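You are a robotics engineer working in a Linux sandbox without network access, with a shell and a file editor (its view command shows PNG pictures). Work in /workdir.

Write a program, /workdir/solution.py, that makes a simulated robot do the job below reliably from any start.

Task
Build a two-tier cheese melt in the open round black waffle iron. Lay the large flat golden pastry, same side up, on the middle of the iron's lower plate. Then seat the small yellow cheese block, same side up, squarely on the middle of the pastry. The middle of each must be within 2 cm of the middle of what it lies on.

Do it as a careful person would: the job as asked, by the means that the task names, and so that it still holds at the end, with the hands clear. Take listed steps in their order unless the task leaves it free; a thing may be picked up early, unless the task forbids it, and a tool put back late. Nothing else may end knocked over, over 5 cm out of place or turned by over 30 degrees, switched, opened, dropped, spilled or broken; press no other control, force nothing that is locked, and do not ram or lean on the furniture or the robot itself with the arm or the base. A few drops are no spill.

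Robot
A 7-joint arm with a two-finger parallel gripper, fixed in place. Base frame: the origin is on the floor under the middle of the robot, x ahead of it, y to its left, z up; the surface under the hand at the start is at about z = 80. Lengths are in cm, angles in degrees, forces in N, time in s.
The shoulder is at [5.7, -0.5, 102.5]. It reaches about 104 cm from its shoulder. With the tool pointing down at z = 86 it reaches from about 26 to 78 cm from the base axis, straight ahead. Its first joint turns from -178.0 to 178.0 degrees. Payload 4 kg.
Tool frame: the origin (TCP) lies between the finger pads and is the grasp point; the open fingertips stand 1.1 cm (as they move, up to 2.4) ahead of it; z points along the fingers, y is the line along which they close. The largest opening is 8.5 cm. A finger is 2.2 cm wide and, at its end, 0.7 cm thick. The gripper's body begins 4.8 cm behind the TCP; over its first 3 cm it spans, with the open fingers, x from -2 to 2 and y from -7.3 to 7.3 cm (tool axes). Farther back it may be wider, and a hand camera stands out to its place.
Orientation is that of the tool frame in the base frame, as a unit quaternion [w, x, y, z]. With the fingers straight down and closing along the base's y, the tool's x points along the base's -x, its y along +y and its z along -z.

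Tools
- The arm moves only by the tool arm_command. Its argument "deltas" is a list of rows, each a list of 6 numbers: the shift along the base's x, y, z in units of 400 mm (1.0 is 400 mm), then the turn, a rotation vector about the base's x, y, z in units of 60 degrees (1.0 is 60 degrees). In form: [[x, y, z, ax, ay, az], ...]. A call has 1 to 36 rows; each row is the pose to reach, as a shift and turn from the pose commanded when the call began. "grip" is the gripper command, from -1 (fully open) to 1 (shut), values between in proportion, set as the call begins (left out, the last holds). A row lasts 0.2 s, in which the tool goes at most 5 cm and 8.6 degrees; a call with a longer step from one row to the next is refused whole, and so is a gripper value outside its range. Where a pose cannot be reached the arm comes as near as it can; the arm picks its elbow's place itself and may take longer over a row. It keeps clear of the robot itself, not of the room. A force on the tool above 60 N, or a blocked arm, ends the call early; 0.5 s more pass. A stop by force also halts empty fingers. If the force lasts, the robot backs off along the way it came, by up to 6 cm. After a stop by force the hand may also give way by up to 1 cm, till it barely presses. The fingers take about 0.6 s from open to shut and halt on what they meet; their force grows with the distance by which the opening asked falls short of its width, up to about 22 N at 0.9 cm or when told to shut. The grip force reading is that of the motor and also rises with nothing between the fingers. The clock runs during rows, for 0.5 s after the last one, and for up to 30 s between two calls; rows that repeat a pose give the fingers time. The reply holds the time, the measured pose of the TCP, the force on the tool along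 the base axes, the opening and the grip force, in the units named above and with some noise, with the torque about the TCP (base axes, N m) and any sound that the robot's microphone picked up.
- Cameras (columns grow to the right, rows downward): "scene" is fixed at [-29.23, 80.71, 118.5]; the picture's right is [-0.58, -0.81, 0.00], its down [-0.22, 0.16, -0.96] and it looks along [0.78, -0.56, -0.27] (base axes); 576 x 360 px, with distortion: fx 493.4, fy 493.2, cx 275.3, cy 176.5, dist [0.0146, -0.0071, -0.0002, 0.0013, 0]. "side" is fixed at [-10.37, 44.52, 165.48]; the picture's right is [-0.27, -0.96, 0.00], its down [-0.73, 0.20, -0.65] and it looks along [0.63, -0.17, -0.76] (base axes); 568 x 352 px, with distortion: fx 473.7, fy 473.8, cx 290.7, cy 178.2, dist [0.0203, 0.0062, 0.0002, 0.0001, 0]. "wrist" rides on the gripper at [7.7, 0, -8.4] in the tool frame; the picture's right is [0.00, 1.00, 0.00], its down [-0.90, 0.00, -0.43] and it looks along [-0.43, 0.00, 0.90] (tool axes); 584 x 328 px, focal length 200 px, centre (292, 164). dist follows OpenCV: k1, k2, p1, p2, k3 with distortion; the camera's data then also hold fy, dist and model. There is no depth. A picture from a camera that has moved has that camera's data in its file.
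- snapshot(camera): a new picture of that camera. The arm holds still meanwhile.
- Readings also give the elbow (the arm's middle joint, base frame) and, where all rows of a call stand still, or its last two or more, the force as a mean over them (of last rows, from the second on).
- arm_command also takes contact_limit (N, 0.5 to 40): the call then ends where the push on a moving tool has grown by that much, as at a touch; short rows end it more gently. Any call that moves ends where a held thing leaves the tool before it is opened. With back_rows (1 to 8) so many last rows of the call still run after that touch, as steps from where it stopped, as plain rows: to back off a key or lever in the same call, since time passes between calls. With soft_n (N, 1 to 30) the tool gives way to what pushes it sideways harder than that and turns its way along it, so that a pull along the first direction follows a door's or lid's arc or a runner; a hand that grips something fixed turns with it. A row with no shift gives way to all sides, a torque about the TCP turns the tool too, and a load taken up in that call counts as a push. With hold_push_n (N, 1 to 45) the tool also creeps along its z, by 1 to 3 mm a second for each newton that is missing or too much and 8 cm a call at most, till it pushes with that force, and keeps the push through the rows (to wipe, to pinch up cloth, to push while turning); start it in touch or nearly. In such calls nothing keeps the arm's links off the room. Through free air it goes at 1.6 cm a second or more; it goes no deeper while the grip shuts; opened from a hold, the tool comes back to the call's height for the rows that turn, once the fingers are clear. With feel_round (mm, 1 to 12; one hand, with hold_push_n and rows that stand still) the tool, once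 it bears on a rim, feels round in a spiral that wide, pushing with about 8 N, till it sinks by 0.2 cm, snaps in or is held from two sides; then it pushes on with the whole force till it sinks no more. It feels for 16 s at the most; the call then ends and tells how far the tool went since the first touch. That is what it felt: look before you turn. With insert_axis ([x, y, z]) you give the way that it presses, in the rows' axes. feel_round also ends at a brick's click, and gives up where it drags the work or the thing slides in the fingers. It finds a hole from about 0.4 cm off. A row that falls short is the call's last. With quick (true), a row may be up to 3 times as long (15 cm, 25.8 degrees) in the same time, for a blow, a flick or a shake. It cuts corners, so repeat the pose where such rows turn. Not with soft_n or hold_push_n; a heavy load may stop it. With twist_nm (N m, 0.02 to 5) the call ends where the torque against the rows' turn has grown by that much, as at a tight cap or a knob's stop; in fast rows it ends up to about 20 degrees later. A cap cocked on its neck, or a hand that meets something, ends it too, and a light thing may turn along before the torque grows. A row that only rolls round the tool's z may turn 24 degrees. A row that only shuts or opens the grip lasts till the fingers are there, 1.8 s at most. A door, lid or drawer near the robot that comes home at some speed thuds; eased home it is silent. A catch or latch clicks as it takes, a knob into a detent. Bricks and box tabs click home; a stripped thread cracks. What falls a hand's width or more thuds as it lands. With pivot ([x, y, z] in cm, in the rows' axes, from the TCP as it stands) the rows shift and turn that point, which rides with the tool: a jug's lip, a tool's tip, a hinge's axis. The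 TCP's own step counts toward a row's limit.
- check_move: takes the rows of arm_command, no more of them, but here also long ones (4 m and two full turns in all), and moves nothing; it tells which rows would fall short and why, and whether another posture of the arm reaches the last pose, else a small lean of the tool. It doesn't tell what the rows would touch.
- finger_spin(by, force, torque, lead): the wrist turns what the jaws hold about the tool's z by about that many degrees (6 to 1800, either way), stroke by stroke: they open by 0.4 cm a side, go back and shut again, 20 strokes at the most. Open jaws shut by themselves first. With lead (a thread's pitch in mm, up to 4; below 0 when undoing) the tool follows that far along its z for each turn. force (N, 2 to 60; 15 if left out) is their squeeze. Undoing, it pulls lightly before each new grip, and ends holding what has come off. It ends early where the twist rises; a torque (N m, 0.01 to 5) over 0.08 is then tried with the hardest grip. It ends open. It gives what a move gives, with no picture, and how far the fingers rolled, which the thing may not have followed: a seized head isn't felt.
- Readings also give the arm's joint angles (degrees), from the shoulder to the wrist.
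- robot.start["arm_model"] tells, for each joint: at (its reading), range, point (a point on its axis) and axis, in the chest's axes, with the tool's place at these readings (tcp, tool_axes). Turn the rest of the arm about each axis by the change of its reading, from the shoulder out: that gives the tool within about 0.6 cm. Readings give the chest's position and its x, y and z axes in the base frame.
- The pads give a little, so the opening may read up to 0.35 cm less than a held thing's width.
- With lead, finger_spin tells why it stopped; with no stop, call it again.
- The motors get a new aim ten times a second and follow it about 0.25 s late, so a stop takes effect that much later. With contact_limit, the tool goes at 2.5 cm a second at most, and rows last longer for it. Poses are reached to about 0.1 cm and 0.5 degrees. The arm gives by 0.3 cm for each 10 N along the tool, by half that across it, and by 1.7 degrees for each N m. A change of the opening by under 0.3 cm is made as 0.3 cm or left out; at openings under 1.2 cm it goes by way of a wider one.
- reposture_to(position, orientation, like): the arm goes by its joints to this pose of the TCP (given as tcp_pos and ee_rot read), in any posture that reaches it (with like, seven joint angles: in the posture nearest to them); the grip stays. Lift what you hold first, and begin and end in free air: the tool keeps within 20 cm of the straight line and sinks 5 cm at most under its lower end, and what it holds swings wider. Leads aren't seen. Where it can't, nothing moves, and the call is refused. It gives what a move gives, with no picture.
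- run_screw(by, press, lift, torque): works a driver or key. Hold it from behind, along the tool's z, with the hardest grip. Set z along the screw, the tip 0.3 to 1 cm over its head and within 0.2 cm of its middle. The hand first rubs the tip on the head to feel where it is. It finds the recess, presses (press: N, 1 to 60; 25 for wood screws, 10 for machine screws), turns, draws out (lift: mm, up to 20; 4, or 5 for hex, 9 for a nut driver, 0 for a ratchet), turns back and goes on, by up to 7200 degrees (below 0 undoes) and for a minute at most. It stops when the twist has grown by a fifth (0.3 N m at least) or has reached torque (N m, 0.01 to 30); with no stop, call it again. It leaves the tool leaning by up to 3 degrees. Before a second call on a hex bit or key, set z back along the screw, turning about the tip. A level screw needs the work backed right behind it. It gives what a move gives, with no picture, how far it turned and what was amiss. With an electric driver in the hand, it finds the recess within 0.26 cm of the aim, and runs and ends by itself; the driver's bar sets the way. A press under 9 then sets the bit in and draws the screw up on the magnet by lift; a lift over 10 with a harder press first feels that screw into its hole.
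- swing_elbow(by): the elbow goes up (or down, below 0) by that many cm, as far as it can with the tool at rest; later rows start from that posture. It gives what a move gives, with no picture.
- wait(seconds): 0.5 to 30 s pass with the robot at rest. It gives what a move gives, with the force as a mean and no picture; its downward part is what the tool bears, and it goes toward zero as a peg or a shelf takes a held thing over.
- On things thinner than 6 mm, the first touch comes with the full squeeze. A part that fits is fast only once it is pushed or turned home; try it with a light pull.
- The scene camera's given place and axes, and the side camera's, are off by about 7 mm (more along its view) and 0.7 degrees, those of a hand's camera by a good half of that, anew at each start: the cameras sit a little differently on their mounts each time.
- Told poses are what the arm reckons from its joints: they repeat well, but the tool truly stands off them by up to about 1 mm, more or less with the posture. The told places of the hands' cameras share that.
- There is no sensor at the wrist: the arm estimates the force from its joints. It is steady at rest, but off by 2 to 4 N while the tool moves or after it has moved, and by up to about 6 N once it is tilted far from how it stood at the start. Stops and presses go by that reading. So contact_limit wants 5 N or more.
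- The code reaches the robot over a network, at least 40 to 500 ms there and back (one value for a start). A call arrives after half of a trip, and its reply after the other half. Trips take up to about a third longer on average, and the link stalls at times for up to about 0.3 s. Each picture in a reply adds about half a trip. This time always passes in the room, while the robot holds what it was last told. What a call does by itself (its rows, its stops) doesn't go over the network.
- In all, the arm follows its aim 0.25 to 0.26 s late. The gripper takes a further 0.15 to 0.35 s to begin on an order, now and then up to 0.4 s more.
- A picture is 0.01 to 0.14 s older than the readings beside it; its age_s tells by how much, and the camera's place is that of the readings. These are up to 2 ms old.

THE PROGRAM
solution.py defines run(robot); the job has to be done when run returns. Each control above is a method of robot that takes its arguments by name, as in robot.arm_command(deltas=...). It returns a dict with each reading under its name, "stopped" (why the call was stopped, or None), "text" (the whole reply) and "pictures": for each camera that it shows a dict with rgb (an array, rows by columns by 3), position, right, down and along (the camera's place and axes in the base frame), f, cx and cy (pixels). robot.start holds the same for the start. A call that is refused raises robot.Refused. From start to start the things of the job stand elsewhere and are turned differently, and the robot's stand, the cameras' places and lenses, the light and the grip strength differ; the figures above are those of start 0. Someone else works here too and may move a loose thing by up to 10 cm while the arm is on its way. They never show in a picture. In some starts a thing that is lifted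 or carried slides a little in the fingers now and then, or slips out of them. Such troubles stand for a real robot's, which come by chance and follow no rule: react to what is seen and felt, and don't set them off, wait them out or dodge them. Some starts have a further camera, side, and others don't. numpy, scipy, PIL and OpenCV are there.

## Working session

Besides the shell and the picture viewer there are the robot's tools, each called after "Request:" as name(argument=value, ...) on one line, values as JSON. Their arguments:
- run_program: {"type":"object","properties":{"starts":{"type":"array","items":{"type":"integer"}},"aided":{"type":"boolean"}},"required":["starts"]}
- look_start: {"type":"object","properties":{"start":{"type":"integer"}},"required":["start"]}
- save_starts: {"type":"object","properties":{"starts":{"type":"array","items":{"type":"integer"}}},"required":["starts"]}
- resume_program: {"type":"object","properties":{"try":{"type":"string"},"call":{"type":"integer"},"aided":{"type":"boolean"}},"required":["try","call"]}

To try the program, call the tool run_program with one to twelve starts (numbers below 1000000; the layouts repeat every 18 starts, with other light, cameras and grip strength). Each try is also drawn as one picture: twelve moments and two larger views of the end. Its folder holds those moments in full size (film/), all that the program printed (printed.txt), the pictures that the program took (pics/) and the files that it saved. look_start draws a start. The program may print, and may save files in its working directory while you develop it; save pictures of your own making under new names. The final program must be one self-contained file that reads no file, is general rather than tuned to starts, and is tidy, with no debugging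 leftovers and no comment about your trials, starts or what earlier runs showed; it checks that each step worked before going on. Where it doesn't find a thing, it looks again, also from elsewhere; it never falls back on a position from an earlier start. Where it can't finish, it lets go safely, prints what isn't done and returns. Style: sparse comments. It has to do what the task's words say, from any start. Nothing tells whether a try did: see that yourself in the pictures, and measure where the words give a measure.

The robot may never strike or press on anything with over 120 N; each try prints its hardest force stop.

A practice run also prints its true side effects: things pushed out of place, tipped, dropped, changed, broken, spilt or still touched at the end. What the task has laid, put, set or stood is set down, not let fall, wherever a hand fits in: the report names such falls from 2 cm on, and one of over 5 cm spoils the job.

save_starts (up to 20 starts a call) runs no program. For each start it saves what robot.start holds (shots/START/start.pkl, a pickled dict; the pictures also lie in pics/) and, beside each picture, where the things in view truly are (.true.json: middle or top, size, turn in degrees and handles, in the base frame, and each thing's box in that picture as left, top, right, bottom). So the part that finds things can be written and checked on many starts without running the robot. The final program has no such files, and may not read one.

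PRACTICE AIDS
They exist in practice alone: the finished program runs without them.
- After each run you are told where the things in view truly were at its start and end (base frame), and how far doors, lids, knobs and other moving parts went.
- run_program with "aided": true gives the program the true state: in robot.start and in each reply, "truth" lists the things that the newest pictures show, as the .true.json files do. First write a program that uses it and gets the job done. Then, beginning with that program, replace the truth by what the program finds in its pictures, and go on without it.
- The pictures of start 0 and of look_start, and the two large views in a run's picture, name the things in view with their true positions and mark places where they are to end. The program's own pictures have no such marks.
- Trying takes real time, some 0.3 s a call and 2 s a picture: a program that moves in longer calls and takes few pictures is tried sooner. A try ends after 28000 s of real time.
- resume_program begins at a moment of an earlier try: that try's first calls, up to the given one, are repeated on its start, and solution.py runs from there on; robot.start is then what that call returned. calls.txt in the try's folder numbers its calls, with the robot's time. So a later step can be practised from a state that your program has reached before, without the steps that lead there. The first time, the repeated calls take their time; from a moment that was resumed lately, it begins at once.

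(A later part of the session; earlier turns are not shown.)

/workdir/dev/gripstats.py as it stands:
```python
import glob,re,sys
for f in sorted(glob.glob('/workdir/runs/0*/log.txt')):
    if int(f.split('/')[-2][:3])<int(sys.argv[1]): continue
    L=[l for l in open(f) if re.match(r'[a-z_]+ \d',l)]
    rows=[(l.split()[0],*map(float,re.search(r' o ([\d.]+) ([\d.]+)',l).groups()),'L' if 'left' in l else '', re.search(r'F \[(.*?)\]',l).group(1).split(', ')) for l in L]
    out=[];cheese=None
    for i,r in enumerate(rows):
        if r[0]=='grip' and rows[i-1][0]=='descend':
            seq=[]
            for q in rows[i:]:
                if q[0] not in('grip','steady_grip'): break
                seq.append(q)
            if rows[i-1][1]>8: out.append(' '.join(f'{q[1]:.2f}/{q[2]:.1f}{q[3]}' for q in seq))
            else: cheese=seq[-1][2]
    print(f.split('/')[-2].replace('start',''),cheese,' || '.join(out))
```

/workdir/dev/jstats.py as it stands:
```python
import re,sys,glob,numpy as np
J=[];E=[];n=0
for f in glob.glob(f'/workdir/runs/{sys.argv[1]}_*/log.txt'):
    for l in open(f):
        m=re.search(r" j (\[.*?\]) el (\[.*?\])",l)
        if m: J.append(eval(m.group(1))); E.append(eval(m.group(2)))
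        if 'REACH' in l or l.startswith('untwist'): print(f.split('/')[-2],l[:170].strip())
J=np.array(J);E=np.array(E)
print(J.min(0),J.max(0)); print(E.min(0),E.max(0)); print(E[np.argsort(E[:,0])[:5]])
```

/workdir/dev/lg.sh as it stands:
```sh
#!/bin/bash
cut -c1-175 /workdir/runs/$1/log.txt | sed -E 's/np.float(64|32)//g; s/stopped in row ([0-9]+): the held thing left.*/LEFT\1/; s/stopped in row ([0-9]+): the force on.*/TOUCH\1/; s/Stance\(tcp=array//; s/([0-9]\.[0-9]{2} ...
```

```bash
cd /workdir && python3 dev/jstats.py 053; python3 dev/gripstats.py 53; dev/lg.sh 053_start335 | sed -E 's/ j \[.*el \[[^]]*\]//' | grep -v "  pic\|mount_shift\|spot_pail" | cut -c1-120 | sed -n 28,150p
```

```text
053_start334 untwist 2.4 [37.1, 10.41, 118.73] F [0.2, -0.9, 3.1] o 8.53 0.0 j [106, 2, 68, 85, 23, 98, 139] el [6, 2, 144]
053_start334 untwist 4.5 [35.78, 17.68, 117.92] F [-0.3, -1.8, 2.1] o 8.53 0.1 j [86, 6, 44, 80, 16, 98, 136] el [7, 5, 144]
053_start334 untwist 6.4 [34.5, 24.91, 116.86] F [-0.2, -0.5, 1.2] o 8.53 0.1 j [66, 10, 20, 75, 8, 97, 132] el [10, 7, 144]
053_start334 untwist 8.4 [33.0, 32.03, 115.95] F [-1.0, -2.6, 2.3] o 8.53 0.0 j [48, 15, -2, 68, 1, 97, 129] el [14, 8, 143]
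053_start331 untwist 1.9 [34.22, 15.4, 115.84] F [-0.1, -1.4, 0.5] o 8.51 0.1 j [100, 2, 60, 87, 14, 95, 136] el [6, 2, 145]
053_start331 untwist 3.7 [33.86, 20.96, 115.95] F [-1.4, -2.1, 0.5] o 8.51 0.1 j [80, 7, 37, 81, 10, 96, 134] el [8, 5, 144]
053_start331 untwist 5.6 [33.45, 26.58, 115.98] F [-0.8, -0.9, 0.2] o 8.51 0.0 j [64, 10, 17, 75, 5, 97, 132] el [10, 7, 144]
053_start331 untwist 7.4 [33.1, 32.02, 115.96] F [0.3, -0.5, 0.3] o 8.51 0.0 j [48, 15, -2, 68, 1, 97, 130] el [14, 8, 143]
[-26   2 -80  15 -54  20   6] [106  73  68 126  51 103 165]
[  6 -12 115] [ 43  37 145]
[[  6   2 145]
 [  6   2 144]
 [  7   5 144]
 [  8   5 144]
 [ 10   7 144]]
053_331 27.2 6.55/1.4 6.16/2.3 6.16/3.1 6.16/3.1
053_333 42.6 6.56/1.2L 6.24/1.9L 6.20/1.2 6.20/1.5 8.48/0.1 6.52/0.9 6.00/2.4 6.00/2.7 6.00/2.2 || 6.52/0.3 6.40/0.7L 6.04/1.4 6.04/2.2 6.04/1.8
053_334 41.0 6.55/0.9 6.19/2.5 6.19/2.4 6.19/2.0
053_335 26.6 6.56/0.9 6.14/2.4 6.14/2.9 6.14/2.4 || 6.59/1.6 6.21/2.6 6.21/2.7 6.21/3.1
053_336 27.1 6.56/1.3 6.08/2.7 6.12/3.1 6.12/3.0
053_337 30.9 6.57/2.0 6.08/3.0 6.08/3.0 6.08/3.5
053_338 26.0 6.56/1.1 6.20/1.4L 6.20/1.5 6.20/1.2 8.52/0.0 6.56/1.0 6.24/1.8L 6.20/1.8 6.24/1.7
053_339 42.7 6.57/1.4 6.04/3.2 6.04/3.1 6.04/3.8
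053_340 31.9 6.56/1.5 6.16/3.3 6.16/2.9 6.16/3.2
053_341 30.6 6.55/1.2 6.16/2.0 6.16/2.6 6.16/2.7
053_342 26.4 6.55/1.2 6.32/0.7L 6.29/1.1 5.93/0.1 6.19/2.2 6.19/1.7 6.19/2.1 || 6.55/0.5 6.08/2.8 6.08/2.8 6.08/2.9
053_343 24.2 6.54/1.5 6.23/2.0 6.23/2.7 6.23/2.1
    spot_held [29.67 47.2  82.4 ] yaw -89.4 tilt 2 fit 0.95
    check_hold sag 0.20 off [-0.07  0.04  0.11]
carry 32.1 [29.76, 47.33, 87.49] F [2.5, -0.4, 1.6] o 6.37 0.3  
    spot_held [29.71 47.38 85.88] yaw -88.4 tilt 10 fit 0.89
    check_hold sag 1.49 off [-0.02 -0.05  0.66]
carry 33.3 [29.66, 47.2, 88.33] F [1.6, -0.9, 0.8] o 6.21 2.6 LEFT1
    spot_held [29.71 47.68 85.6 ] yaw -86.7 tilt 47 fit 0.98
steady_grip 34.5 [29.66, 47.19, 88.3] F [1.6, -1.0, 0.9] o 6.21 2.2  
steady_grip 35.6 [29.66, 47.2, 88.31] F [1.6, -0.9, 0.9] o 6.21 1.4  
    check_hold sag 4.93 off [0.43 0.07 1.75]
carry 36.6 [29.69, 47.22, 91.86] F [2.4, -0.6, 0.8] o 6.21 1.9  
    spot_held [29.64 47.78 89.15] yaw -89.3 tilt 52 fit 0.98
steady_grip 37.8 [29.7, 47.24, 91.81] F [2.4, -0.5, 0.7] o 6.21 2.1  
steady_grip 38.8 [29.69, 47.24, 91.82] F [2.4, -0.5, 0.9] o 6.21 2.2  
    check_hold sag 5.22 off [ 0.47 -0.04  1.72]
carry 42.0 [36.47, 26.39, 92.25] F [1.7, -2.3, -0.1] o 6.21 2.2  
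    spot_held [35.87 26.37 89.51] yaw 2.1 tilt 52 fit 0.83
steady_grip 43.3 [36.4, 26.44, 92.28] F [1.6, -1.9, 0.2] o 6.21 2.1  
steady_grip 44.3 [36.4, 26.44, 92.25] F [1.7, -1.9, 0.1] o 6.21 2.0  
    check_hold sag 5.23 off [ 0.47 -0.07  1.79]
carry 45.3 [39.4, 26.4, 94.4] F [1.8, -0.6, 1.7] o 6.21 2.0  
    spot_held [38.92 26.33 91.82] yaw 1.3 tilt 52 fit 0.97
steady_grip 46.5 [39.38, 26.4, 94.4] F [1.6, -0.7, 1.7] o 6.21 1.6  
steady_grip 47.6 [39.37, 26.4, 94.39] F [1.6, -0.7, 1.7] o 6.21 2.0  
    check_hold sag 5.05 off [ 0.39 -0.07  1.62]
carry 49.5 [53.5, 26.34, 94.27] F [2.8, -1.6, 0.1] o 6.21 1.8  
    spot_held [52.89 26.32 91.87] yaw 1.5 tilt 52 fit 0.97
steady_grip 50.7 [53.5, 26.34, 94.23] F [2.8, -1.6, 0.0] o 6.21 1.9  
steady_grip 51.8 [53.5, 26.34, 94.23] F [2.9, -1.6, 0.0] o 6.21 1.5  
    check_hold sag 4.86 off [ 0.55 -0.02  1.41]
    refine_iron Iron(centre=array([58.49, 26.48, 84.1 ]), heading=(0.0))
    sees_goal True
carry 53.1 [59.11, 26.52, 94.06] F [-0.2, 0.0, 0.6] o 6.21 1.3  
    spot_held [58.55 26.47 91.69] yaw 0.9 tilt 52 fit 0.97
steady_grip 54.3 [59.1, 26.5, 94.1] F [-0.1, -0.1, 0.5] o 6.21 2.0  
steady_grip 55.4 [59.1, 26.5, 94.08] F [-0.3, -0.2, 0.6] o 6.21 1.1  
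    check_hold sag 4.84 off [ 0.49 -0.03  1.44]
    refine_iron Iron(centre=array([58.49, 26.44, 84.1 ]), heading=(0.0))
    sees_goal True
set_down 56.2 [59.1, 26.5, 94.09] F [-0.2, -0.1, 0.6] o 6.21 2.2  
set_down 58.6 [59.04, 26.47, 90.97] F [0.4, -1.2, -0.4] o 6.21 1.0 TOUCH9
set_down 62.5 [59.04, 26.53, 87.75] F [2.7, 0.5, 2.8] o 6.11 0.1 TOUCH14
set_down 63.7 [59.09, 26.52, 87.65] F [3.2, 0.7, 3.1] o 6.11 0.2 TOUCH3
set_down 65.1 [59.04, 26.53, 87.6] F [3.4, 2.1, 4.1] o 6.11 0.7 TOUCH4
grip 66.7 [59.03, 26.52, 87.58] F [3.6, 1.7, 2.5] o 8.51 0.1  
withdraw 68.5 [58.94, 26.54, 98.56] F [2.2, -1.0, 2.9] o 8.51 0.0  
travel 69.2 [56.56, 26.35, 100.07] F [1.3, -0.3, 2.0] o 8.51 0.0  
    refine_iron Iron(centre=array([58.49, 26.52, 84.1 ]), heading=(0.0))
    spot pastry [56.28 26.43 85.2 ] yaw -174.9 tilt 0 fit 0.98
travel 70.4 [52.5, 26.6, 103.2] F [1.3, -0.6, 0.4] o 8.51 0.0  
    refine_iron Iron(centre=array([58.53, 26.4 , 84.1 ]), heading=(0.0))
    spot pastry [56.09 26.37 85.2 ] yaw -175.1 tilt 0 fit 0.96
    choose_grasp ([56.09, 26.37, 86.07]), yaw=(4.86), lean=0)
travel 71.6 [56.12, 26.36, 97.01] F [0.2, -1.1, 2.7] o 8.51 0.1  
    spot pastry [56.26 26.39 85.2 ] yaw -174.9 tilt 0 fit 0.98
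    choose_grasp ([56.26, 26.39, 86.07]), yaw=(5.14), lean=0)
grip 73.0 [56.09, 26.35, 97.01] F [0.1, -1.6, 2.6] o 8.51 0.0  
descend 76.2 [56.29, 26.43, 91.01] F [0.7, 0.0, 1.6] o 8.51 0.2  
    spot pastry [56.23 26.37 85.2 ] yaw -174.7 tilt 0 fit 0.97
descend 78.9 [56.22, 26.35, 86.13] F [1.8, -0.2, 3.4] o 8.51 0.1  
    spot pastry [56.13 26.37 85.2 ] yaw -175.3 tilt 0 fit 0.96
grip 80.6 [56.21, 26.36, 86.14] F [1.9, 0.4, 3.8] o 6.59 1.6  
grip 82.2 [56.2, 26.37, 86.18] F [1.7, 0.4, 4.4] o 6.21 2.6  
steady_grip 83.3 [56.2, 26.37, 86.18] F [1.7, 0.5, 4.3] o 6.21 2.7  
steady_grip 84.3 [56.2, 26.37, 86.18] F [1.9, 0.5, 4.3] o 6.21 3.1  
carry 85.3 [56.17, 26.29, 87.64] F [1.4, -0.7, -0.3] o 6.14 1.8  
    spot_held [56.19 26.26 86.14] yaw 6.4 tilt 12 fit 0.93
    check_hold sag 1.51 off [-0.08 -0.02  0.52]
carry 86.4 [56.28, 26.46, 88.79] F [2.4, 0.9, 0.2] o 6.14 2.2  
    spot_held [56.31 26.43 87.24] yaw 6.2 tilt 11 fit 0.93
    check_hold sag 1.51 off [-0.09 -0.03  0.57]
carry 87.3 [56.11, 26.32, 90.75] F [1.6, -1.4, -0.5] o 6.14 1.6  
    spot_held [56.19 26.24 89.17] yaw 5.7 tilt 11 fit 0.93
    check_hold sag 1.56 off [-0.15 -0.09  0.61]
carry 88.3 [58.6, 26.37, 90.69] F [1.0, -2.5, -0.1] o 6.14 2.1  
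    spot_held [58.68 26.31 89.12] yaw 1.6 tilt 12 fit 0.93
    check_hold sag 1.55 off [-0.15 -0.06  0.59]
    refine_iron Iron(centre=array([58.53, 26.4 , 84.1 ]), heading=(0.0))
    sees_goal True
set_down 89.2 [58.43, 26.51, 90.77] F [1.4, -1.1, 0.2] o 6.14 2.2  
set_down 91.2 [58.5, 26.44, 87.53] F [1.6, 0.1, -0.2] o 6.14 1.7  
set_down 93.7 [58.44, 26.45, 86.21] F [1.6, 0.7, 1.4] o 6.21 2.7 LEFT9
grip 95.5 [58.44, 26.45, 86.21] F [2.1, 0.7, 1.1] o 8.51 0.2  
withdraw 97.2 [58.41, 26.5, 97.26] F [1.1, -0.5, 0.4] o 8.51 0.1  
travel 98.0 [56.52, 26.33, 100.04] F [2.2, -1.3, 2.0] o 8.51 0.0  
    refine_iron Iron(centre=array([58.53, 26.48, 84.1 ]), heading=(0.0))
    spot pastry [58.48 26.45 85.2 ] yaw -179.0 tilt 0 fit 0.97
    choose_grasp ([35.16, 31.34, 82.5 ]), yaw=(-49.12), lean=0)
travel 101.7 [35.21, 31.42, 93.58] F [1.5, -1.4, 1.0] o 8.51 0.1  
    spot cheese block [35.12 31.36 81.75] yaw 132.6 tilt 0 fit 0.97
    choose_grasp ([35.12, 31.36, 82.5 ]), yaw=(-47.39), lean=0)
grip 104.0 [35.19, 31.4, 93.57] F [1.2, -1.6, 0.9] o 7.04 0.0  
descend 107.3 [35.13, 31.32, 87.44] F [3.3, -0.1, 1.4] o 7.04 0.0  
    spot cheese block [35.08 31.4  81.75] yaw 132.6 tilt 0 fit 0.98
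descend 110.1 [35.03, 31.37, 82.5] F [0.5, -0.5, 2.7] o 7.04 0.0  
    spot cheese block [35.15 31.43 81.75] yaw 133.3 tilt 0 fit 0.97
grip 111.9 [35.04, 31.38, 82.52] F [0.5, -0.5, 2.7] o 5.31 0.2  
grip 113.9 [35.05, 31.39, 82.55] F [0.5, -0.4, 2.7] o 4.45 27.3  
steady_grip 114.9 [35.05, 31.39, 82.55] F [0.5, -0.4, 2.8] o 4.45 27.6  
steady_grip 116.0 [35.05, 31.39, 82.55] F [0.4, -0.4, 2.8] o 4.45 26.6  
carry 117.0 [35.11, 31.4, 84.0] F [-0.2, 0.0, 0.4] o 4.45 27.1  
    spot_held [35.14 31.37 83.19] yaw -46.0 tilt 1 fit 0.99
    check_hold sag 0.05 off [0.   0.01 0.01]
carry 118.2 [34.99, 31.37, 87.78] F [1.4, -0.5, 2.2] o 4.45 27.8  
    spot_held [34.96 31.3  86.63] yaw -47.0 tilt 2 fit 0.98
    check_hold sag 0.45 off [ 0.02 -0.07  0.35]
carry 120.3 [36.53, 26.45, 87.96] F [0.3, -0.1, 1.9] o 4.45 27.3  
    spot_held [36.54 26.53 86.85] yaw 1.6 tilt 2 fit 0.98
    check_hold sag 0.37 off [0.03 0.08 0.31]
carry 121.4 [39.53, 26.52, 91.04] F [0.6, -0.9, 1.3] o 4.45 27.8  
    spot_held [39.45 26.5  87.83] yaw 1.2 tilt 1 fit 0.97
    check_hold sag 2.44 off [ 0.1  -0.02  2.41]
carry 122.3 [39.57, 26.49, 93.23] F [2.4, 0.0, 0.9] o 4.45 27.5  
    spot_held [39.49 26.54 90.11] yaw 2.4 tilt 1 fit 0.97
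    check_hold sag 2.36 off [0.13 0.04 2.32]
carry 124.3 [53.46, 26.39, 93.01] F [0.4, -0.7, 1.0] o 4.45 27.8  
    spot_held [53.24 26.39 89.87] yaw 1.9 tilt 1 fit 0.99
    check_hold sag 2.38 off [ 0.27 -0.01  2.33]
    refine_iron Iron(centre=array([58.53, 26.48, 84.1 ]), heading=(0.0))
    sees_goal True
carry 125.7 [58.66, 26.57, 93.05] F [0.8, -0.8, -0.6] o 4.45 27.9  
    spot_held [58.57 26.63 89.66] yaw 2.7 tilt 2 fit 0.97
    check_hold sag 2.68 off [0.11 0.07 2.59]
```

Request:
run_program(starts=[344,345,346,347,348,349,350,351,352,353,354,355])

```text
start 344: the program ran to its end; ended at 80 s after 69 calls; force stops 0; side effects: none; picture: runs/054_start344/film.png
truly, at the start (base frame, cm): cheese pastry middle [45.0, 49.3, 81.1], turned -90.0 degrees; waffle iron plate top [63.5, 26.5, 84.1], turned -90.0 degrees; yellow cheese block middle [32.9, 27.9, 81.7], turned -115.0 degrees; white cheese piece middle [35.0, 14.0, 81.5], turned -90.0 degrees
truly, at the end (base frame, cm): cheese pastry middle [63.6, 26.6, 85.2], turned 1.0 degrees; waffle iron plate top [63.5, 26.5, 84.1], turned -90.0 degrees; yellow cheese block middle [63.4, 26.6, 87.9], turned -88.0 degrees; waffle iron lid middle [72.9, 26.5, 95.5], turned to 84.0 degrees (shut 0.0, open 84.0); waffle iron middle [62.8, 26.5, 83.0], turned -90.0 degrees; olive tongs arm middle [64.7, 48.5, 88.8], turned to -0.0 degrees (shut 0.0, open 7.0); white cheese piece middle [35.0, 14.0, 81.5], turned -90.0 degrees; olives pail middle [66.0, 46.8, 87.5], turned -28.0 degrees; olive tongs middle [66.6, 50.4, 90.7], turned -85.0 degrees; party grill middle [61.5, -4.0, 84.6], turned -86.0 degrees; grill tray middle [57.2, -4.0, 82.2], slid to 0.0 (shut 0.0, open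 19.0)
truly, parts that move: olive tongs arm turns from 0 (shut) to 7 (open) degrees: -0 at the start, -0 to -0 on the way, -0 at the end; waffle iron lid turns from 0 (shut) to 84 (open) degrees: 84 at the start, 84 to 84 on the way, 84 at the end; grill tray slides from 0 (shut) to 190 (open) mm: 0 at the start, 0 to 0 on the way, 0 at the end
The pastry is in place.
The cheese block is in place.

start 345: the program ran to its end; ended at 134 s after 98 calls; force stops 0; side effects: none; picture: runs/054_start345/film.png
truly, at the start (base frame, cm): cheese pastry middle [41.9, 60.5, 81.1], turned -90.0 degrees; waffle iron plate top [58.5, 31.5, 84.1], turned -90.0 degrees; yellow cheese block middle [37.3, 40.3, 81.7], turned -110.0 degrees; white cheese piece middle [30.0, 19.0, 81.5], turned -90.0 degrees
truly, at the end (base frame, cm): cheese pastry middle [58.7, 31.6, 85.2], turned 1.0 degrees; waffle iron plate top [58.5, 31.5, 84.1], turned -90.0 degrees; yellow cheese block middle [58.2, 31.6, 87.9], turned -89.0 degrees; waffle iron lid middle [67.9, 31.5, 95.5], turned to 84.0 degrees (shut 0.0, open 84.0); waffle iron middle [57.8, 31.5, 83.0], turned -90.0 degrees; olive tongs arm middle [59.7, 53.5, 88.8], turned to -0.0 degrees (shut 0.0, open 7.0); white cheese piece middle [30.0, 19.0, 81.5], turned -90.0 degrees; olives pail middle [61.0, 51.8, 87.5], turned -28.0 degrees; olive tongs middle [61.6, 55.4, 90.7], turned -85.0 degrees; party grill middle [56.5, 1.0, 84.6], turned -86.0 degrees; grill tray middle [52.2, 1.0, 82.2], slid to 0.0 (shut 0.0, open 19.0)
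truly, parts that move: waffle iron lid turns from 0 (shut) to 84 (open) degrees: 84 at the start, 84 to 84 on the way, 84 at the end; olive tongs arm turns from 0 (shut) to 7 (open) degrees: -0 at the start, -0 to -0 on the way, -0 at the end; grill tray slides from 0 (shut) to 190 (open) mm: 0 at the start, 0 to 0 on the way, 0 at the end
Picking up again: the cheese block slipped out of the fingers.
The pastry is in place.
The cheese block is in place.

start 346: the program ran to its end; ended at 99 s after 71 calls; force stops 0; side effects: none; picture: runs/054_start346/film.png
truly, at the start (base frame, cm): cheese pastry middle [46.5, 38.7, 81.1], turned -90.0 degrees; waffle iron plate top [68.5, 21.5, 84.1], turned -90.0 degrees; yellow cheese block middle [37.7, 16.4, 81.7], turned -179.0 degrees
truly, at the end (base frame, cm): cheese pastry middle [68.6, 21.5, 85.2], turned 2.0 degrees; waffle iron plate top [68.5, 21.5, 84.1], turned -90.0 degrees; yellow cheese block middle [68.4, 21.5, 87.9], turned -89.0 degrees; waffle iron lid middle [77.9, 21.5, 95.5], turned to 84.0 degrees (shut 0.0, open 84.0); waffle iron middle [67.8, 21.5, 83.0], turned -90.0 degrees; olive tongs arm middle [69.7, 43.5, 88.8], turned to -0.0 degrees (shut 0.0, open 7.0); olives pail middle [71.0, 41.8, 87.5], turned -28.0 degrees; white cheese piece middle [40.0, 9.0, 81.5], turned -90.0 degrees; olive tongs middle [71.6, 45.4, 90.7], turned -85.0 degrees; party grill middle [66.5, -9.0, 84.6], turned -86.0 degrees; grill tray middle [62.2, -9.0, 82.2], slid to 0.0 (shut 0.0, open 19.0)
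truly, parts that move: waffle iron lid turns from 0 (shut) to 84 (open) degrees: 84 at the start, 84 to 84 on the way, 84 at the end; olive tongs arm turns from 0 (shut) to 7 (open) degrees: -0 at the start, -0 to -0 on the way, -0 at the end; grill tray slides from 0 (shut) to 190 (open) mm: 0 at the start, 0 to 0 on the way, 0 at the end
The pastry is in place.
The cheese block is in place.

start 347: the program ran to its end; ended at 101 s after 67 calls; force stops 0; side effects: none; picture: runs/054_start347/film.png
truly, at the start (base frame, cm): cheese pastry middle [37.8, 47.0, 81.1], turned -90.0 degrees; waffle iron plate top [63.5, 26.5, 84.1], turned -90.0 degrees; yellow cheese block middle [39.8, 29.6, 81.7], turned -129.0 degrees; white cheese piece middle [35.0, 14.0, 81.5], turned -90.0 degrees
truly, at the end (base frame, cm): cheese pastry middle [63.6, 26.6, 85.2], turned 1.0 degrees; waffle iron plate top [63.5, 26.5, 84.1], turned -90.0 degrees; yellow cheese block middle [63.2, 26.4, 87.9], turned -89.0 degrees; waffle iron lid middle [72.9, 26.5, 95.5], turned to 84.0 degrees (shut 0.0, open 84.0); waffle iron middle [62.9, 26.5, 83.0], turned -90.0 degrees; olive tongs arm middle [64.7, 48.5, 88.8], turned to -0.0 degrees (shut 0.0, open 7.0); olives pail middle [66.0, 46.8, 87.5], turned -28.0 degrees; white cheese piece middle [35.0, 14.0, 81.5], turned -90.0 degrees; olive tongs middle [66.6, 50.4, 90.7], turned -85.0 degrees; party grill middle [61.5, -4.0, 84.6], turned -86.0 degrees; grill tray middle [57.2, -4.1, 82.2], slid to 0.0 (shut 0.0, open 19.0)
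truly, parts that move: olive tongs arm turns from 0 (shut) to 7 (open) degrees: -0 at the start, -0 to -0 on the way, -0 at the end; waffle iron lid turns from 0 (shut) to 84 (open) degrees: 84 at the start, 84 to 84 on the way, 84 at the end; grill tray slides from 0 (shut) to 190 (open) mm: 0 at the start, 0 to 0 on the way, 0 at the end
The pastry is in place.
The cheese block is in place.

start 348: the program ran to its end; ended at 123 s after 72 calls; force stops 0; side effects: none; picture: runs/054_start348/film.png
truly, at the start (base frame, cm): cheese pastry middle [44.7, 69.2, 81.1], turned -90.0 degrees; waffle iron plate top [63.5, 26.5, 84.1], turned -90.0 degrees; yellow cheese block middle [35.1, 39.7, 81.7], turned 152.0 degrees; white cheese piece middle [35.0, 14.0, 81.5], turned -90.0 degrees; party grill middle [61.5, -4.0, 84.6], turned -86.0 degrees; grill tray middle [57.2, -4.1, 82.2], slid to 0.0 (shut 0.0, open 19.0); waffle iron lid middle [72.9, 26.5, 95.5], turned to 84.0 degrees (shut 0.0, open 84.0); waffle iron middle [62.9, 26.5, 83.0], turned -90.0 degrees
truly, at the end (base frame, cm): cheese pastry middle [63.4, 26.4, 85.2], turned -119.0 degrees; waffle iron plate top [63.5, 26.5, 84.1], turned -90.0 degrees; yellow cheese block middle [63.3, 26.3, 87.9], turned 150.0 degrees; waffle iron lid middle [72.9, 26.5, 95.5], turned to 84.0 degrees (shut 0.0, open 84.0); waffle iron middle [62.9, 26.5, 83.0], turned -90.0 degrees; olive tongs arm middle [64.7, 48.5, 88.8], turned to -0.0 degrees (shut 0.0, open 7.0); white cheese piece middle [35.0, 14.0, 81.5], turned -90.0 degrees; olives pail middle [66.0, 46.8, 87.5], turned -28.0 degrees; olive tongs middle [66.6, 50.4, 90.7], turned -85.0 degrees; party grill middle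 [61.5, -4.0, 84.6], turned -86.0 degrees; grill tray middle [57.2, -4.1, 82.2], slid to 0.0 (shut 0.0, open 19.0)
truly, parts that move: grill tray slides from 0 (shut) to 190 (open) mm: 0 at the start, 0 to 0 on the way, 0 at the end; waffle iron lid turns from 0 (shut) to 84 (open) degrees: 84 at the start, 84 to 84 on the way, 84 at the end; olive tongs arm turns from 0 (shut) to 7 (open) degrees: -0 at the start, -0 to -0 on the way, -0 at the end
The pastry is in place.
The cheese block is in place.

start 349: the program ran to its end; ended at 99 s after 75 calls; force stops 0; side effects: none; picture: runs/054_start349/film.png
truly, at the start (base frame, cm): cheese pastry middle [37.9, 45.1, 81.1], turned -90.0 degrees; waffle iron plate top [58.5, 21.5, 84.1], turned -90.0 degrees; yellow cheese block middle [26.1, 25.8, 81.7], turned -138.0 degrees; party grill middle [56.5, -9.0, 84.6], turned -86.0 degrees; grill tray middle [52.2, -9.1, 82.2], slid to 0.0 (shut 0.0, open 19.0); white cheese piece middle [30.0, 9.0, 81.5], turned -90.0 degrees; waffle iron lid middle [67.9, 21.5, 95.5], turned to 84.0 degrees (shut 0.0, open 84.0); waffle iron middle [57.9, 21.5, 83.0], turned -90.0 degrees
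truly, at the end (base frame, cm): cheese pastry middle [58.7, 21.5, 85.2], turned 1.0 degrees; waffle iron plate top [58.5, 21.5, 84.1], turned -90.0 degrees; yellow cheese block middle [58.3, 21.4, 87.9], turned -178.0 degrees; waffle iron lid middle [67.9, 21.5, 95.5], turned to 84.0 degrees (shut 0.0, open 84.0); waffle iron middle [57.9, 21.5, 83.0], turned -90.0 degrees; olive tongs arm middle [59.7, 43.5, 88.8], turned to -0.0 degrees (shut 0.0, open 7.0); white cheese piece middle [30.0, 9.0, 81.5], turned -90.0 degrees; olives pail middle [61.0, 41.8, 87.5], turned -28.0 degrees; olive tongs middle [61.6, 45.4, 90.7], turned -85.0 degrees; party grill middle [56.5, -9.0, 84.6], turned -86.0 degrees; grill tray middle [52.2, -9.1, 82.2], slid to 0.0 (shut 0.0, open 19.0)
truly, parts that move: grill tray slides from 0 (shut) to 190 (open) mm: 0 at the start, 0 to 0 on the way, 0 at the end; waffle iron lid turns from 0 (shut) to 84 (open) degrees: 84 at the start, 84 to 84 on the way, 84 at the end; olive tongs arm turns from 0 (shut) to 7 (open) degrees: -0 at the start, -0 to -0 on the way, -0 at the end
The pastry is in place.
The cheese block is in place.

start 350: the program ran to its end; ended at 100 s after 72 calls; force stops 0; side effects: none; picture: runs/054_start350/film.png
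truly, at the start (base frame, cm): cheese pastry middle [40.4, 61.1, 81.1], turned -90.0 degrees; waffle iron plate top [63.5, 26.5, 84.1], turned -90.0 degrees; yellow cheese block middle [40.4, 21.6, 81.7], turned -144.0 degrees; party grill middle [61.5, -4.0, 84.6], turned -86.0 degrees; grill tray middle [57.2, -4.1, 82.2], slid to 0.0 (shut 0.0, open 19.0); white cheese piece middle [35.0, 14.0, 81.5], turned -90.0 degrees; waffle iron middle [62.9, 26.5, 83.0], turned -90.0 degrees; waffle iron lid middle [72.9, 26.5, 95.5], turned to 84.0 degrees (shut 0.0, open 84.0)
truly, at the end (base frame, cm): cheese pastry middle [63.7, 26.5, 85.2], turned 0.0 degrees; waffle iron plate top [63.5, 26.5, 84.1], turned -90.0 degrees; yellow cheese block middle [63.5, 26.6, 87.9], turned -90.0 degrees; waffle iron lid middle [72.9, 26.5, 95.5], turned to 84.0 degrees (shut 0.0, open 84.0); waffle iron middle [62.9, 26.5, 83.0], turned -90.0 degrees; olive tongs arm middle [64.7, 48.5, 88.8], turned to -0.0 degrees (shut 0.0, open 7.0); olives pail middle [66.0, 46.8, 87.5], turned -28.0 degrees; white cheese piece middle [35.0, 14.0, 81.5], turned -90.0 degrees; olive tongs middle [66.6, 50.4, 90.7], turned -85.0 degrees; party grill middle [61.5, -4.0, 84.6], turned -86.0 degrees; grill tray middle [57.2, -4.1, 82.2], slid to 0.0 (shut 0.0, open 19.0)
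truly, parts that move: grill tray slides from 0 (shut) to 190 (open) mm: 0 at the start, 0 to 0 on the way, 0 at the end; waffle iron lid turns from 0 (shut) to 84 (open) degrees: 84 at the start, 84 to 84 on the way, 84 at the end; olive tongs arm turns from 0 (shut) to 7 (open) degrees: -0 at the start, -0 to -0 on the way, -0 at the end
The pastry is in place.
The cheese block is in place.

start 351: the program ran to its end; ended at 142 s after 116 calls; force stops 0; side effects: none; picture: runs/054_start351/film.png
truly, at the start (base frame, cm): cheese pastry middle [36.8, 72.6, 81.1], turned -90.0 degrees; waffle iron plate top [63.5, 26.5, 84.1], turned -90.0 degrees; yellow cheese block middle [34.7, 33.6, 81.7], turned -127.0 degrees; party grill middle [61.5, -4.0, 84.6], turned -86.0 degrees; grill tray middle [57.2, -4.1, 82.2], slid to 0.0 (shut 0.0, open 19.0); white cheese piece middle [35.0, 14.0, 81.5], turned -90.0 degrees; waffle iron lid middle [72.9, 26.5, 95.5], turned to 84.0 degrees (shut 0.0, open 84.0); waffle iron middle [62.9, 26.5, 83.0], turned -90.0 degrees
truly, at the end (base frame, cm): cheese pastry middle [63.4, 26.5, 85.2], turned -119.0 degrees; waffle iron plate top [63.5, 26.5, 84.1], turned -90.0 degrees; yellow cheese block middle [63.2, 26.4, 87.9], turned -120.0 degrees; waffle iron lid middle [72.9, 26.5, 95.5], turned to 84.0 degrees (shut 0.0, open 84.0); waffle iron middle [62.9, 26.5, 83.0], turned -90.0 degrees; olive tongs arm middle [64.7, 48.5, 88.8], turned to -0.0 degrees (shut 0.0, open 7.0); white cheese piece middle [35.0, 14.0, 81.5], turned -90.0 degrees; olives pail middle [66.0, 46.8, 87.5], turned -28.0 degrees; olive tongs middle [66.6, 50.4, 90.7], turned -85.0 degrees; party grill middle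 [61.5, -4.0, 84.6], turned -86.0 degrees; grill tray middle [57.2, -4.1, 82.2], slid to 0.0 (shut 0.0, open 19.0)
truly, parts that move: grill tray slides from 0 (shut) to 190 (open) mm: 0 at the start, 0 to 0 on the way, 0 at the end; waffle iron lid turns from 0 (shut) to 84 (open) degrees: 84 at the start, 84 to 84 on the way, 84 at the end; olive tongs arm turns from 0 (shut) to 7 (open) degrees: -0 at the start, -0 to -0 on the way, -0 at the end; pail handle turns from 0 (shut) to 234 (open) degrees: -0 at the start, -0 to -0 on the way, -0 at the end
Picking up again: the pastry slipped out of the fingers.
Picking up again: the pastry slipped out of the fingers.
The pastry is in place.
The cheese block is in place.

start 352: the program ran to its end; ended at 96 s after 72 calls; force stops 0; side effects: none; picture: runs/054_start352/film.png
truly, at the start (base frame, cm): cheese pastry middle [52.2, 61.6, 81.1], turned -90.0 degrees; waffle iron plate top [63.5, 21.5, 84.1], turned -90.0 degrees; yellow cheese block middle [34.4, 28.0, 81.7], turned -97.0 degrees; white cheese piece middle [35.0, 9.0, 81.5], turned -90.0 degrees; olive tongs arm middle [64.7, 43.5, 88.8], turned to -0.0 degrees (shut 0.0, open 7.0); olive tongs middle [66.6, 45.4, 90.7], turned -85.0 degrees; waffle iron middle [62.9, 21.5, 83.0], turned -90.0 degrees; olives pail middle [66.0, 41.8, 87.5], turned -28.0 degrees; waffle iron lid middle [72.9, 21.5, 95.5], turned to 84.0 degrees (shut 0.0, open 84.0)
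truly, at the end (base frame, cm): cheese pastry middle [63.6, 21.3, 85.2], turned -118.0 degrees; waffle iron plate top [63.5, 21.5, 84.1], turned -90.0 degrees; yellow cheese block middle [63.4, 21.2, 87.9], turned -118.0 degrees; waffle iron lid middle [72.9, 21.5, 95.5], turned to 84.0 degrees (shut 0.0, open 84.0); waffle iron middle [62.9, 21.5, 83.0], turned -90.0 degrees; olive tongs arm middle [64.7, 43.5, 88.8], turned to -0.0 degrees (shut 0.0, open 7.0); white cheese piece middle [35.0, 9.0, 81.5], turned -90.0 degrees; olives pail middle [66.0, 41.8, 87.5], turned -28.0 degrees; olive tongs middle [66.6, 45.4, 90.7], turned -85.0 degrees; party grill middle [61.5, -9.0, 84.6], turned -86.0 degrees; grill tray middle [57.2, -9.1, 82.2], slid to 0.0 (shut 0.0, open 19.0)
truly, parts that move: olive tongs arm turns from 0 (shut) to 7 (open) degrees: -0 at the start, -0 to -0 on the way, -0 at the end; waffle iron lid turns from 0 (shut) to 84 (open) degrees: 84 at the start, 84 to 84 on the way, 84 at the end; grill tray slides from 0 (shut) to 190 (open) mm: 0 at the start, 0 to 0 on the way, 0 at the end; pail handle turns from 0 (shut) to 234 (open) degrees: -0 at the start, -0 to -0 on the way, -0 at the end
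The pastry is in place.
The cheese block is in place.

start 353: the program ran to its end; ended at 99 s after 72 calls; force stops 0; side effects: none; picture: runs/054_start353/film.png
truly, at the start (base frame, cm): cheese pastry middle [32.7, 43.1, 81.1], turned -90.0 degrees; waffle iron plate top [58.5, 26.5, 84.1], turned -90.0 degrees; yellow cheese block middle [35.1, 31.5, 81.7], turned 132.0 degrees; party grill middle [56.5, -4.0, 84.6], turned -86.0 degrees; grill tray middle [52.2, -4.1, 82.2], slid to 0.0 (shut 0.0, open 19.0); white cheese piece middle [30.0, 14.0, 81.5], turned -90.0 degrees; waffle iron lid middle [67.9, 26.5, 95.5], turned to 84.0 degrees (shut 0.0, open 84.0); waffle iron middle [57.9, 26.5, 83.0], turned -90.0 degrees
truly, at the end (base frame, cm): cheese pastry middle [58.7, 26.6, 85.2], turned 1.0 degrees; waffle iron plate top [58.5, 26.5, 84.1], turned -90.0 degrees; yellow cheese block middle [58.4, 26.6, 87.9], turned -179.0 degrees; waffle iron lid middle [67.9, 26.5, 95.5], turned to 84.0 degrees (shut 0.0, open 84.0); waffle iron middle [57.9, 26.5, 83.0], turned -90.0 degrees; olive tongs arm middle [59.7, 48.5, 88.8], turned to -0.0 degrees (shut 0.0, open 7.0); olives pail middle [61.0, 46.8, 87.5], turned -28.0 degrees; white cheese piece middle [30.0, 14.0, 81.5], turned -90.0 degrees; olive tongs middle [61.6, 50.4, 90.7], turned -85.0 degrees; party grill middle [56.5, -4.0, 84.6], turned -86.0 degrees; grill tray middle [52.2, -4.1, 82.2], slid to 0.0 (shut 0.0, open 19.0)
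truly, parts that move: grill tray slides from 0 (shut) to 190 (open) mm: 0 at the start, 0 to 0 on the way, 0 at the end; waffle iron lid turns from 0 (shut) to 84 (open) degrees: 84 at the start, 84 to 84 on the way, 84 at the end; olive tongs arm turns from 0 (shut) to 7 (open) degrees: -0 at the start, -0 to -0 on the way, -0 at the end
The pastry is in place.
The cheese block is in place.

start 354: the program ran to its end; ended at 93 s after 70 calls; force stops 0; side effects: none; picture: runs/054_start354/film.png
truly, at the start (base frame, cm): cheese pastry middle [45.4, 74.8, 81.1], turned -90.0 degrees; waffle iron plate top [63.5, 31.5, 84.1], turned -90.0 degrees; yellow cheese block middle [35.6, 41.7, 81.7], turned 145.0 degrees; white cheese piece middle [35.0, 19.0, 81.5], turned -90.0 degrees; waffle iron middle [62.9, 31.5, 83.0], turned -90.0 degrees; waffle iron lid middle [72.9, 31.5, 95.5], turned to 84.0 degrees (shut 0.0, open 84.0); olive tongs arm middle [64.7, 53.5, 88.8], turned to -0.0 degrees (shut 0.0, open 7.0); olives pail middle [66.0, 51.8, 87.5], turned -28.0 degrees
truly, at the end (base frame, cm): cheese pastry middle [63.6, 31.2, 85.2], turned -120.0 degrees; waffle iron plate top [63.5, 31.5, 84.1], turned -90.0 degrees; yellow cheese block middle [63.5, 31.3, 87.9], turned 149.0 degrees; waffle iron lid middle [72.9, 31.5, 95.5], turned to 84.0 degrees (shut 0.0, open 84.0); waffle iron middle [62.9, 31.5, 83.0], turned -90.0 degrees; olive tongs arm middle [64.7, 53.5, 88.8], turned to -0.0 degrees (shut 0.0, open 7.0); olives pail middle [66.0, 51.8, 87.5], turned -28.0 degrees; white cheese piece middle [35.0, 19.0, 81.5], turned -90.0 degrees; olive tongs middle [66.6, 55.4, 90.7], turned -85.0 degrees; party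 grill middle [61.5, 1.0, 84.6], turned -86.0 degrees; grill tray middle [57.2, 0.9, 82.2], slid to 0.0 (shut 0.0, open 19.0)
truly, parts that move: waffle iron lid turns from 0 (shut) to 84 (open) degrees: 84 at the start, 84 to 84 on the way, 84 at the end; olive tongs arm turns from 0 (shut) to 7 (open) degrees: -0 at the start, -0 to -0 on the way, -0 at the end; grill tray slides from 0 (shut) to 190 (open) mm: 0 at the start, 0 to 0 on the way, 0 at the end; pail handle turns from 0 (shut) to 234 (open) degrees: -0 at the start, -0 to -0 on the way, -0 at the end
The pastry is in place.
The cheese block is in place.

start 355: the program ran to its end; ended at 106 s after 75 calls; force stops 0; side effects: none; picture: runs/054_start355/film.png
truly, at the start (base frame, cm): cheese pastry middle [30.6, 69.4, 81.1], turned -90.0 degrees; waffle iron plate top [58.5, 26.5, 84.1], turned -90.0 degrees; yellow cheese block middle [31.8, 33.1, 81.7], turned -34.0 degrees; white cheese piece middle [30.0, 14.0, 81.5], turned -90.0 degrees
truly, at the end (base frame, cm): cheese pastry middle [58.7, 26.4, 85.2], turned -120.0 degrees; waffle iron plate top [58.5, 26.5, 84.1], turned -90.0 degrees; yellow cheese block middle [58.5, 26.3, 87.9], turned -31.0 degrees; waffle iron lid middle [67.9, 26.5, 95.5], turned to 84.0 degrees (shut 0.0, open 84.0); waffle iron middle [57.9, 26.5, 83.0], turned -90.0 degrees; olive tongs arm middle [59.7, 48.5, 88.8], turned to -0.0 degrees (shut 0.0, open 7.0); white cheese piece middle [30.0, 14.0, 81.5], turned -90.0 degrees; olives pail middle [61.0, 46.8, 87.5], turned -28.0 degrees; olive tongs middle [61.6, 50.4, 90.7], turned -85.0 degrees; party grill middle [56.5, -4.0, 84.6], turned -86.0 degrees; grill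 tray middle [52.2, -4.1, 82.2], slid to 0.0 (shut 0.0, open 19.0)
truly, parts that move: olive tongs arm turns from 0 (shut) to 7 (open) degrees: -0 at the start, -0 to -0 on the way, -0 at the end; waffle iron lid turns from 0 (shut) to 84 (open) degrees: 84 at the start, 84 to 84 on the way, 84 at the end; grill tray slides from 0 (shut) to 190 (open) mm: 0 at the start, 0 to 0 on the way, 0 at the end; pail handle turns from 0 (shut) to 234 (open) degrees: -0 at the start, -0 to -0 on the way, -0 at the end
The pastry is in place.
The cheese block is in place.
```

```bash
cd /workdir && python3 dev/jstats.py 054 | tail -7 | head -2; python3 dev/gripstats.py 54; for r in 054_start351 053_start342 054_start345; do echo == $r; dev/lg.sh $r | sed -E 's/ j \[.*el \[[^]]*\]//; s/ F \[[^]]*\]//' | grep "^carry\|check_hold sag\|spot_held\|^withdraw\| spot " | awk '/^carry/{printf "\n%s",$0;next} /spot_held/{printf " t%s f%s",$(NF-2),$NF;next} /check_hold/{printf " sag %s",$3;next} /withdraw/{printf "\nW";w=1;next} w&&/spot /{printf "%s",$0;w=0}' | cut -c1-110; echo; done
```

```text
[ -24   12  -69   16  -58   25 -145] [ 76  73  95 126  47 106 165]
[ 12 -11 115] [ 42  35 144]
054_344 40.9 6.56/1.9 6.14/3.6 6.14/2.9 6.14/3.0
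054_345 22.5 6.56/0.8 6.72/13.1L 6.24/2.2 6.24/2.2 6.24/2.5
054_346 34.7 6.55/1.6 6.08/3.3 6.08/3.4 6.08/3.2
054_347 38.8 6.55/0.5 6.12/2.4 6.12/2.9 6.12/3.1
054_348 33.9 6.56/1.2L 6.08/2.7 6.08/3.2 6.08/3.2
054_349 31.0 6.56/1.1 6.24/2.3 6.24/2.4 6.24/2.2
054_350 32.1 6.55/1.0 6.16/2.6 6.16/2.8 6.16/2.8
054_351 26.9 6.55/1.7 6.19/2.6 6.19/2.4 6.19/2.4 || 6.59/1.6 6.19/3.1 6.19/2.5 6.19/2.8 || 6.52/1.0 6.23/2.0 6.23/2.9 6.23/2.0
054_352 35.0 6.55/1.4 6.08/2.9 6.08/3.2 6.08/2.7
054_353 19.4 6.61/0.9 6.24/2.0L 6.24/1.4 6.24/1.8
054_354 24.9 6.56/1.2 6.16/2.1 6.16/2.8 6.16/2.8
054_355 34.6 6.40/1.4 6.12/2.8 6.12/3.3 6.12/2.9
== 054_start351

carry 26.6 [36.65, 72.48, 83.71] o 6.16 1.5   t3 f0.97 sag 0.38
carry 27.9 [36.82, 72.42, 87.66] o 6.19 3.5   t12 f0.96 sag 1.55
carry 28.9 [36.7, 72.48, 88.77] o 6.16 1.7   t12 f0.96 sag 1.61
carry 33.0 [41.28, 26.12, 88.84] o 6.16 1.7   t11 f0.86 sag 1.53
carry 34.3 [44.39, 26.22, 90.99] o 6.16 1.8   t11 f0.94 sag 1.54
carry 36.5 [58.16, 26.06, 90.97] o 6.16 1.8   t11 f0.97 sag 1.45
carry 38.2 [63.33, 26.25, 90.88] o 6.08 0.0 LEFT3 t21 f0.94
W    spot pastry [63.96 27.06 85.2 ] yaw 60.7 tilt 0 fit 0.96
carry 59.7 [63.93, 26.78, 87.86] o 6.16 2.0   t4 f0.94 sag 0.28
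carry 60.9 [63.95, 26.83, 89.88] o 6.41 7.3   t11 f0.95 sag 1.41
carry 61.9 [63.92, 26.75, 90.81] o 6.16 2.2   t10 f0.96 sag 1.61
carry 62.8 [63.49, 26.4, 91.02] o 6.08 0.0 LEFT1 t19 f0.96
W    spot pastry [63.72 27.02 85.2 ] yaw 60.7 tilt 0 fit 0.97
carry 84.0 [63.71, 26.79, 87.88] o 6.19 1.7   t4 f0.94 sag 0.35
carry 85.1 [63.67, 26.64, 89.88] o 6.23 1.8   t3 f0.96 sag 0.17
carry 86.3 [63.34, 26.4, 90.01] o 6.23 2.0   t3 f0.96 sag 0.08
W    spot pastry [63.34 26.23 85.2 ] yaw -120.4 tilt 0 fit 0.98
carry 120.9 [34.67, 33.59, 83.98] o 4.93 26.6   t1 f0.98 sag 0.21
carry 122.2 [34.59, 33.41, 87.93] o 4.93 26.7   t1 f0.98 sag 0.29
carry 123.8 [41.42, 26.3, 87.79] o 4.93 27.3   t0 f0.99 sag 0.07
carry 125.1 [44.45, 26.27, 91.07] o 4.93 26.7   t5 f0.98 sag 0.26
carry 127.2 [58.37, 26.22, 91.1] o 4.93 26.8   t1 f0.98 sag 0.00
carry 128.9 [63.46, 26.23, 91.15] o 4.93 27.6   t3 f0.96 sag 0.36
W    spot pastry [63.34 26.23 85.2 ] yaw -120.7 tilt 0 fit 0.95

== 053_start342

carry 29.1 [42.9, 62.4, 83.83] o 6.19 2.3   t8 f0.97 sag 0.84
carry 30.0 [42.85, 62.34, 84.25] o 6.19 0.7   t9 f0.97 sag 0.97
carry 31.1 [42.87, 62.4, 88.16] o 6.19 1.0   t9 f0.97 sag 0.96
carry 32.4 [36.84, 62.48, 88.28] o 6.19 1.2   t8 f0.96 sag 0.94
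carry 35.5 [36.43, 26.8, 88.18] o 6.19 1.6   t9 f0.96 sag 0.95
carry 36.6 [39.55, 26.8, 90.39] o 6.19 1.6   t8 f0.96 sag 0.90
carry 38.5 [53.44, 26.42, 90.45] o 6.19 1.5   t9 f0.96 sag 0.89
carry 39.9 [58.4, 25.8, 90.29] o 6.11 0.1   t2 f0.00
W    spot pastry [55.81 26.89 85.2 ] yaw 63.3 tilt 0 fit 0.96
carry 60.9 [55.81, 26.91, 87.63] o 6.03 2.0   t1 f0.96 sag 0.23
carry 62.0 [55.85, 26.92, 91.48] o 6.03 2.1   t3 f0.94 sag 0.36
carry 64.1 [36.57, 27.09, 91.51] o 6.03 2.0   t1 f0.96 sag 0.40
carry 68.2 [36.58, 26.74, 91.5] o 6.03 1.4   t3 f0.87 sag 0.00
carry 69.4 [39.54, 26.63, 89.67] o 6.03 2.1   t3 f0.81 sag 0.51
carry 71.3 [53.65, 26.51, 89.64] o 6.03 2.3   t2 f0.92 sag 0.25
carry 72.5 [58.46, 26.55, 89.64] o 6.03 1.8   t2 f0.93 sag 0.32
W    spot pastry [58.57 26.55 85.2 ] yaw 0.6 tilt 0 fit 0.96
carry 98.5 [34.96, 22.65, 84.0] o 4.45 26.2   t1 f0.95 sag 0.11
carry 99.6 [34.85, 22.59, 87.89] o 4.45 25.9   t2 f0.97 sag 0.12
carry 100.8 [36.58, 26.72, 87.75] o 4.45 25.9   t1 f0.97 sag 0.16
carry 101.9 [39.61, 26.65, 91.16] o 4.45 26.5   t1 f0.99 sag 0.21
carry 103.8 [53.44, 26.62, 91.04] o 4.45 25.9   t0 f0.96 sag 0.02
carry 105.4 [58.56, 26.6, 91.11] o 4.45 26.3   t2 f0.98 sag 0.21
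W    spot pastry [58.42 26.45 85.2 ] yaw -0.7 tilt 0 fit 0.93

== 054_start345

carry 30.4 [41.83, 60.37, 83.47] o 6.2 1.6   t1 f0.96 sag 0.26
carry 32.0 [41.84, 60.5, 87.41] o 6.2 1.4   t2 f0.95 sag 0.42
carry 33.9 [36.64, 60.48, 87.3] o 6.2 1.5   t2 f0.95 sag 0.28
carry 37.7 [36.42, 31.74, 87.29] o 6.2 2.0   t3 f0.94 sag 0.29
carry 39.4 [39.4, 31.73, 89.61] o 6.2 1.5   t4 f0.92 sag 0.75
carry 41.8 [53.53, 31.5, 89.91] o 6.2 2.2   t4 f0.93 sag 0.77
carry 43.9 [58.72, 31.6, 90.0] o 6.2 2.1   t4 f0.93 sag 0.73
W    spot pastry [58.41 31.57 85.2 ] yaw 0.9 tilt 0 fit 0.97
carry 75.6 [37.27, 40.34, 84.11] o 5.0 10.3   t3 f0.96 sag 1.63
carry 77.2 [37.3, 40.31, 85.17] o 4.92 23.4   t0 f0.99 sag 1.70
carry 79.1 [37.26, 40.26, 89.06] o 4.92 22.8   t2 f0.98 sag 1.75
carry 80.6 [36.5, 40.28, 89.13] o 4.92 23.0   t1 f0.98 sag 1.67
carry 82.7 [36.35, 31.66, 89.08] o 3.6 0.0 LEFT3 t5 f0.00
W    spot cheese block [36.31 31.14 81.75] yaw 85.5 tilt 0 fit 0.98
carry 108.9 [36.35, 31.08, 83.98] o 4.96 22.8   t1 f0.99 sag 0.12
carry 110.5 [36.37, 31.13, 87.99] o 4.96 22.7   t1 f0.99 sag 0.50
carry 112.2 [36.48, 31.62, 87.88] o 4.92 22.3   t1 f0.99 sag 0.51
carry 113.9 [39.29, 31.62, 91.25] o 4.96 22.1   t8 f0.98 sag 2.83
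carry 115.3 [39.34, 31.6, 93.58] o 4.92 22.4   t0 f0.98 sag 2.51
carry 117.8 [53.41, 31.67, 93.22] o 4.92 22.5   t12 f0.96 sag 2.69
carry 119.7 [58.48, 31.59, 93.42] o 4.92 23.1   t17 f0.96 sag 2.79
W    spot pastry [58.41 31.59 85.2 ] yaw 0.2 tilt 0 fit 0.94
```

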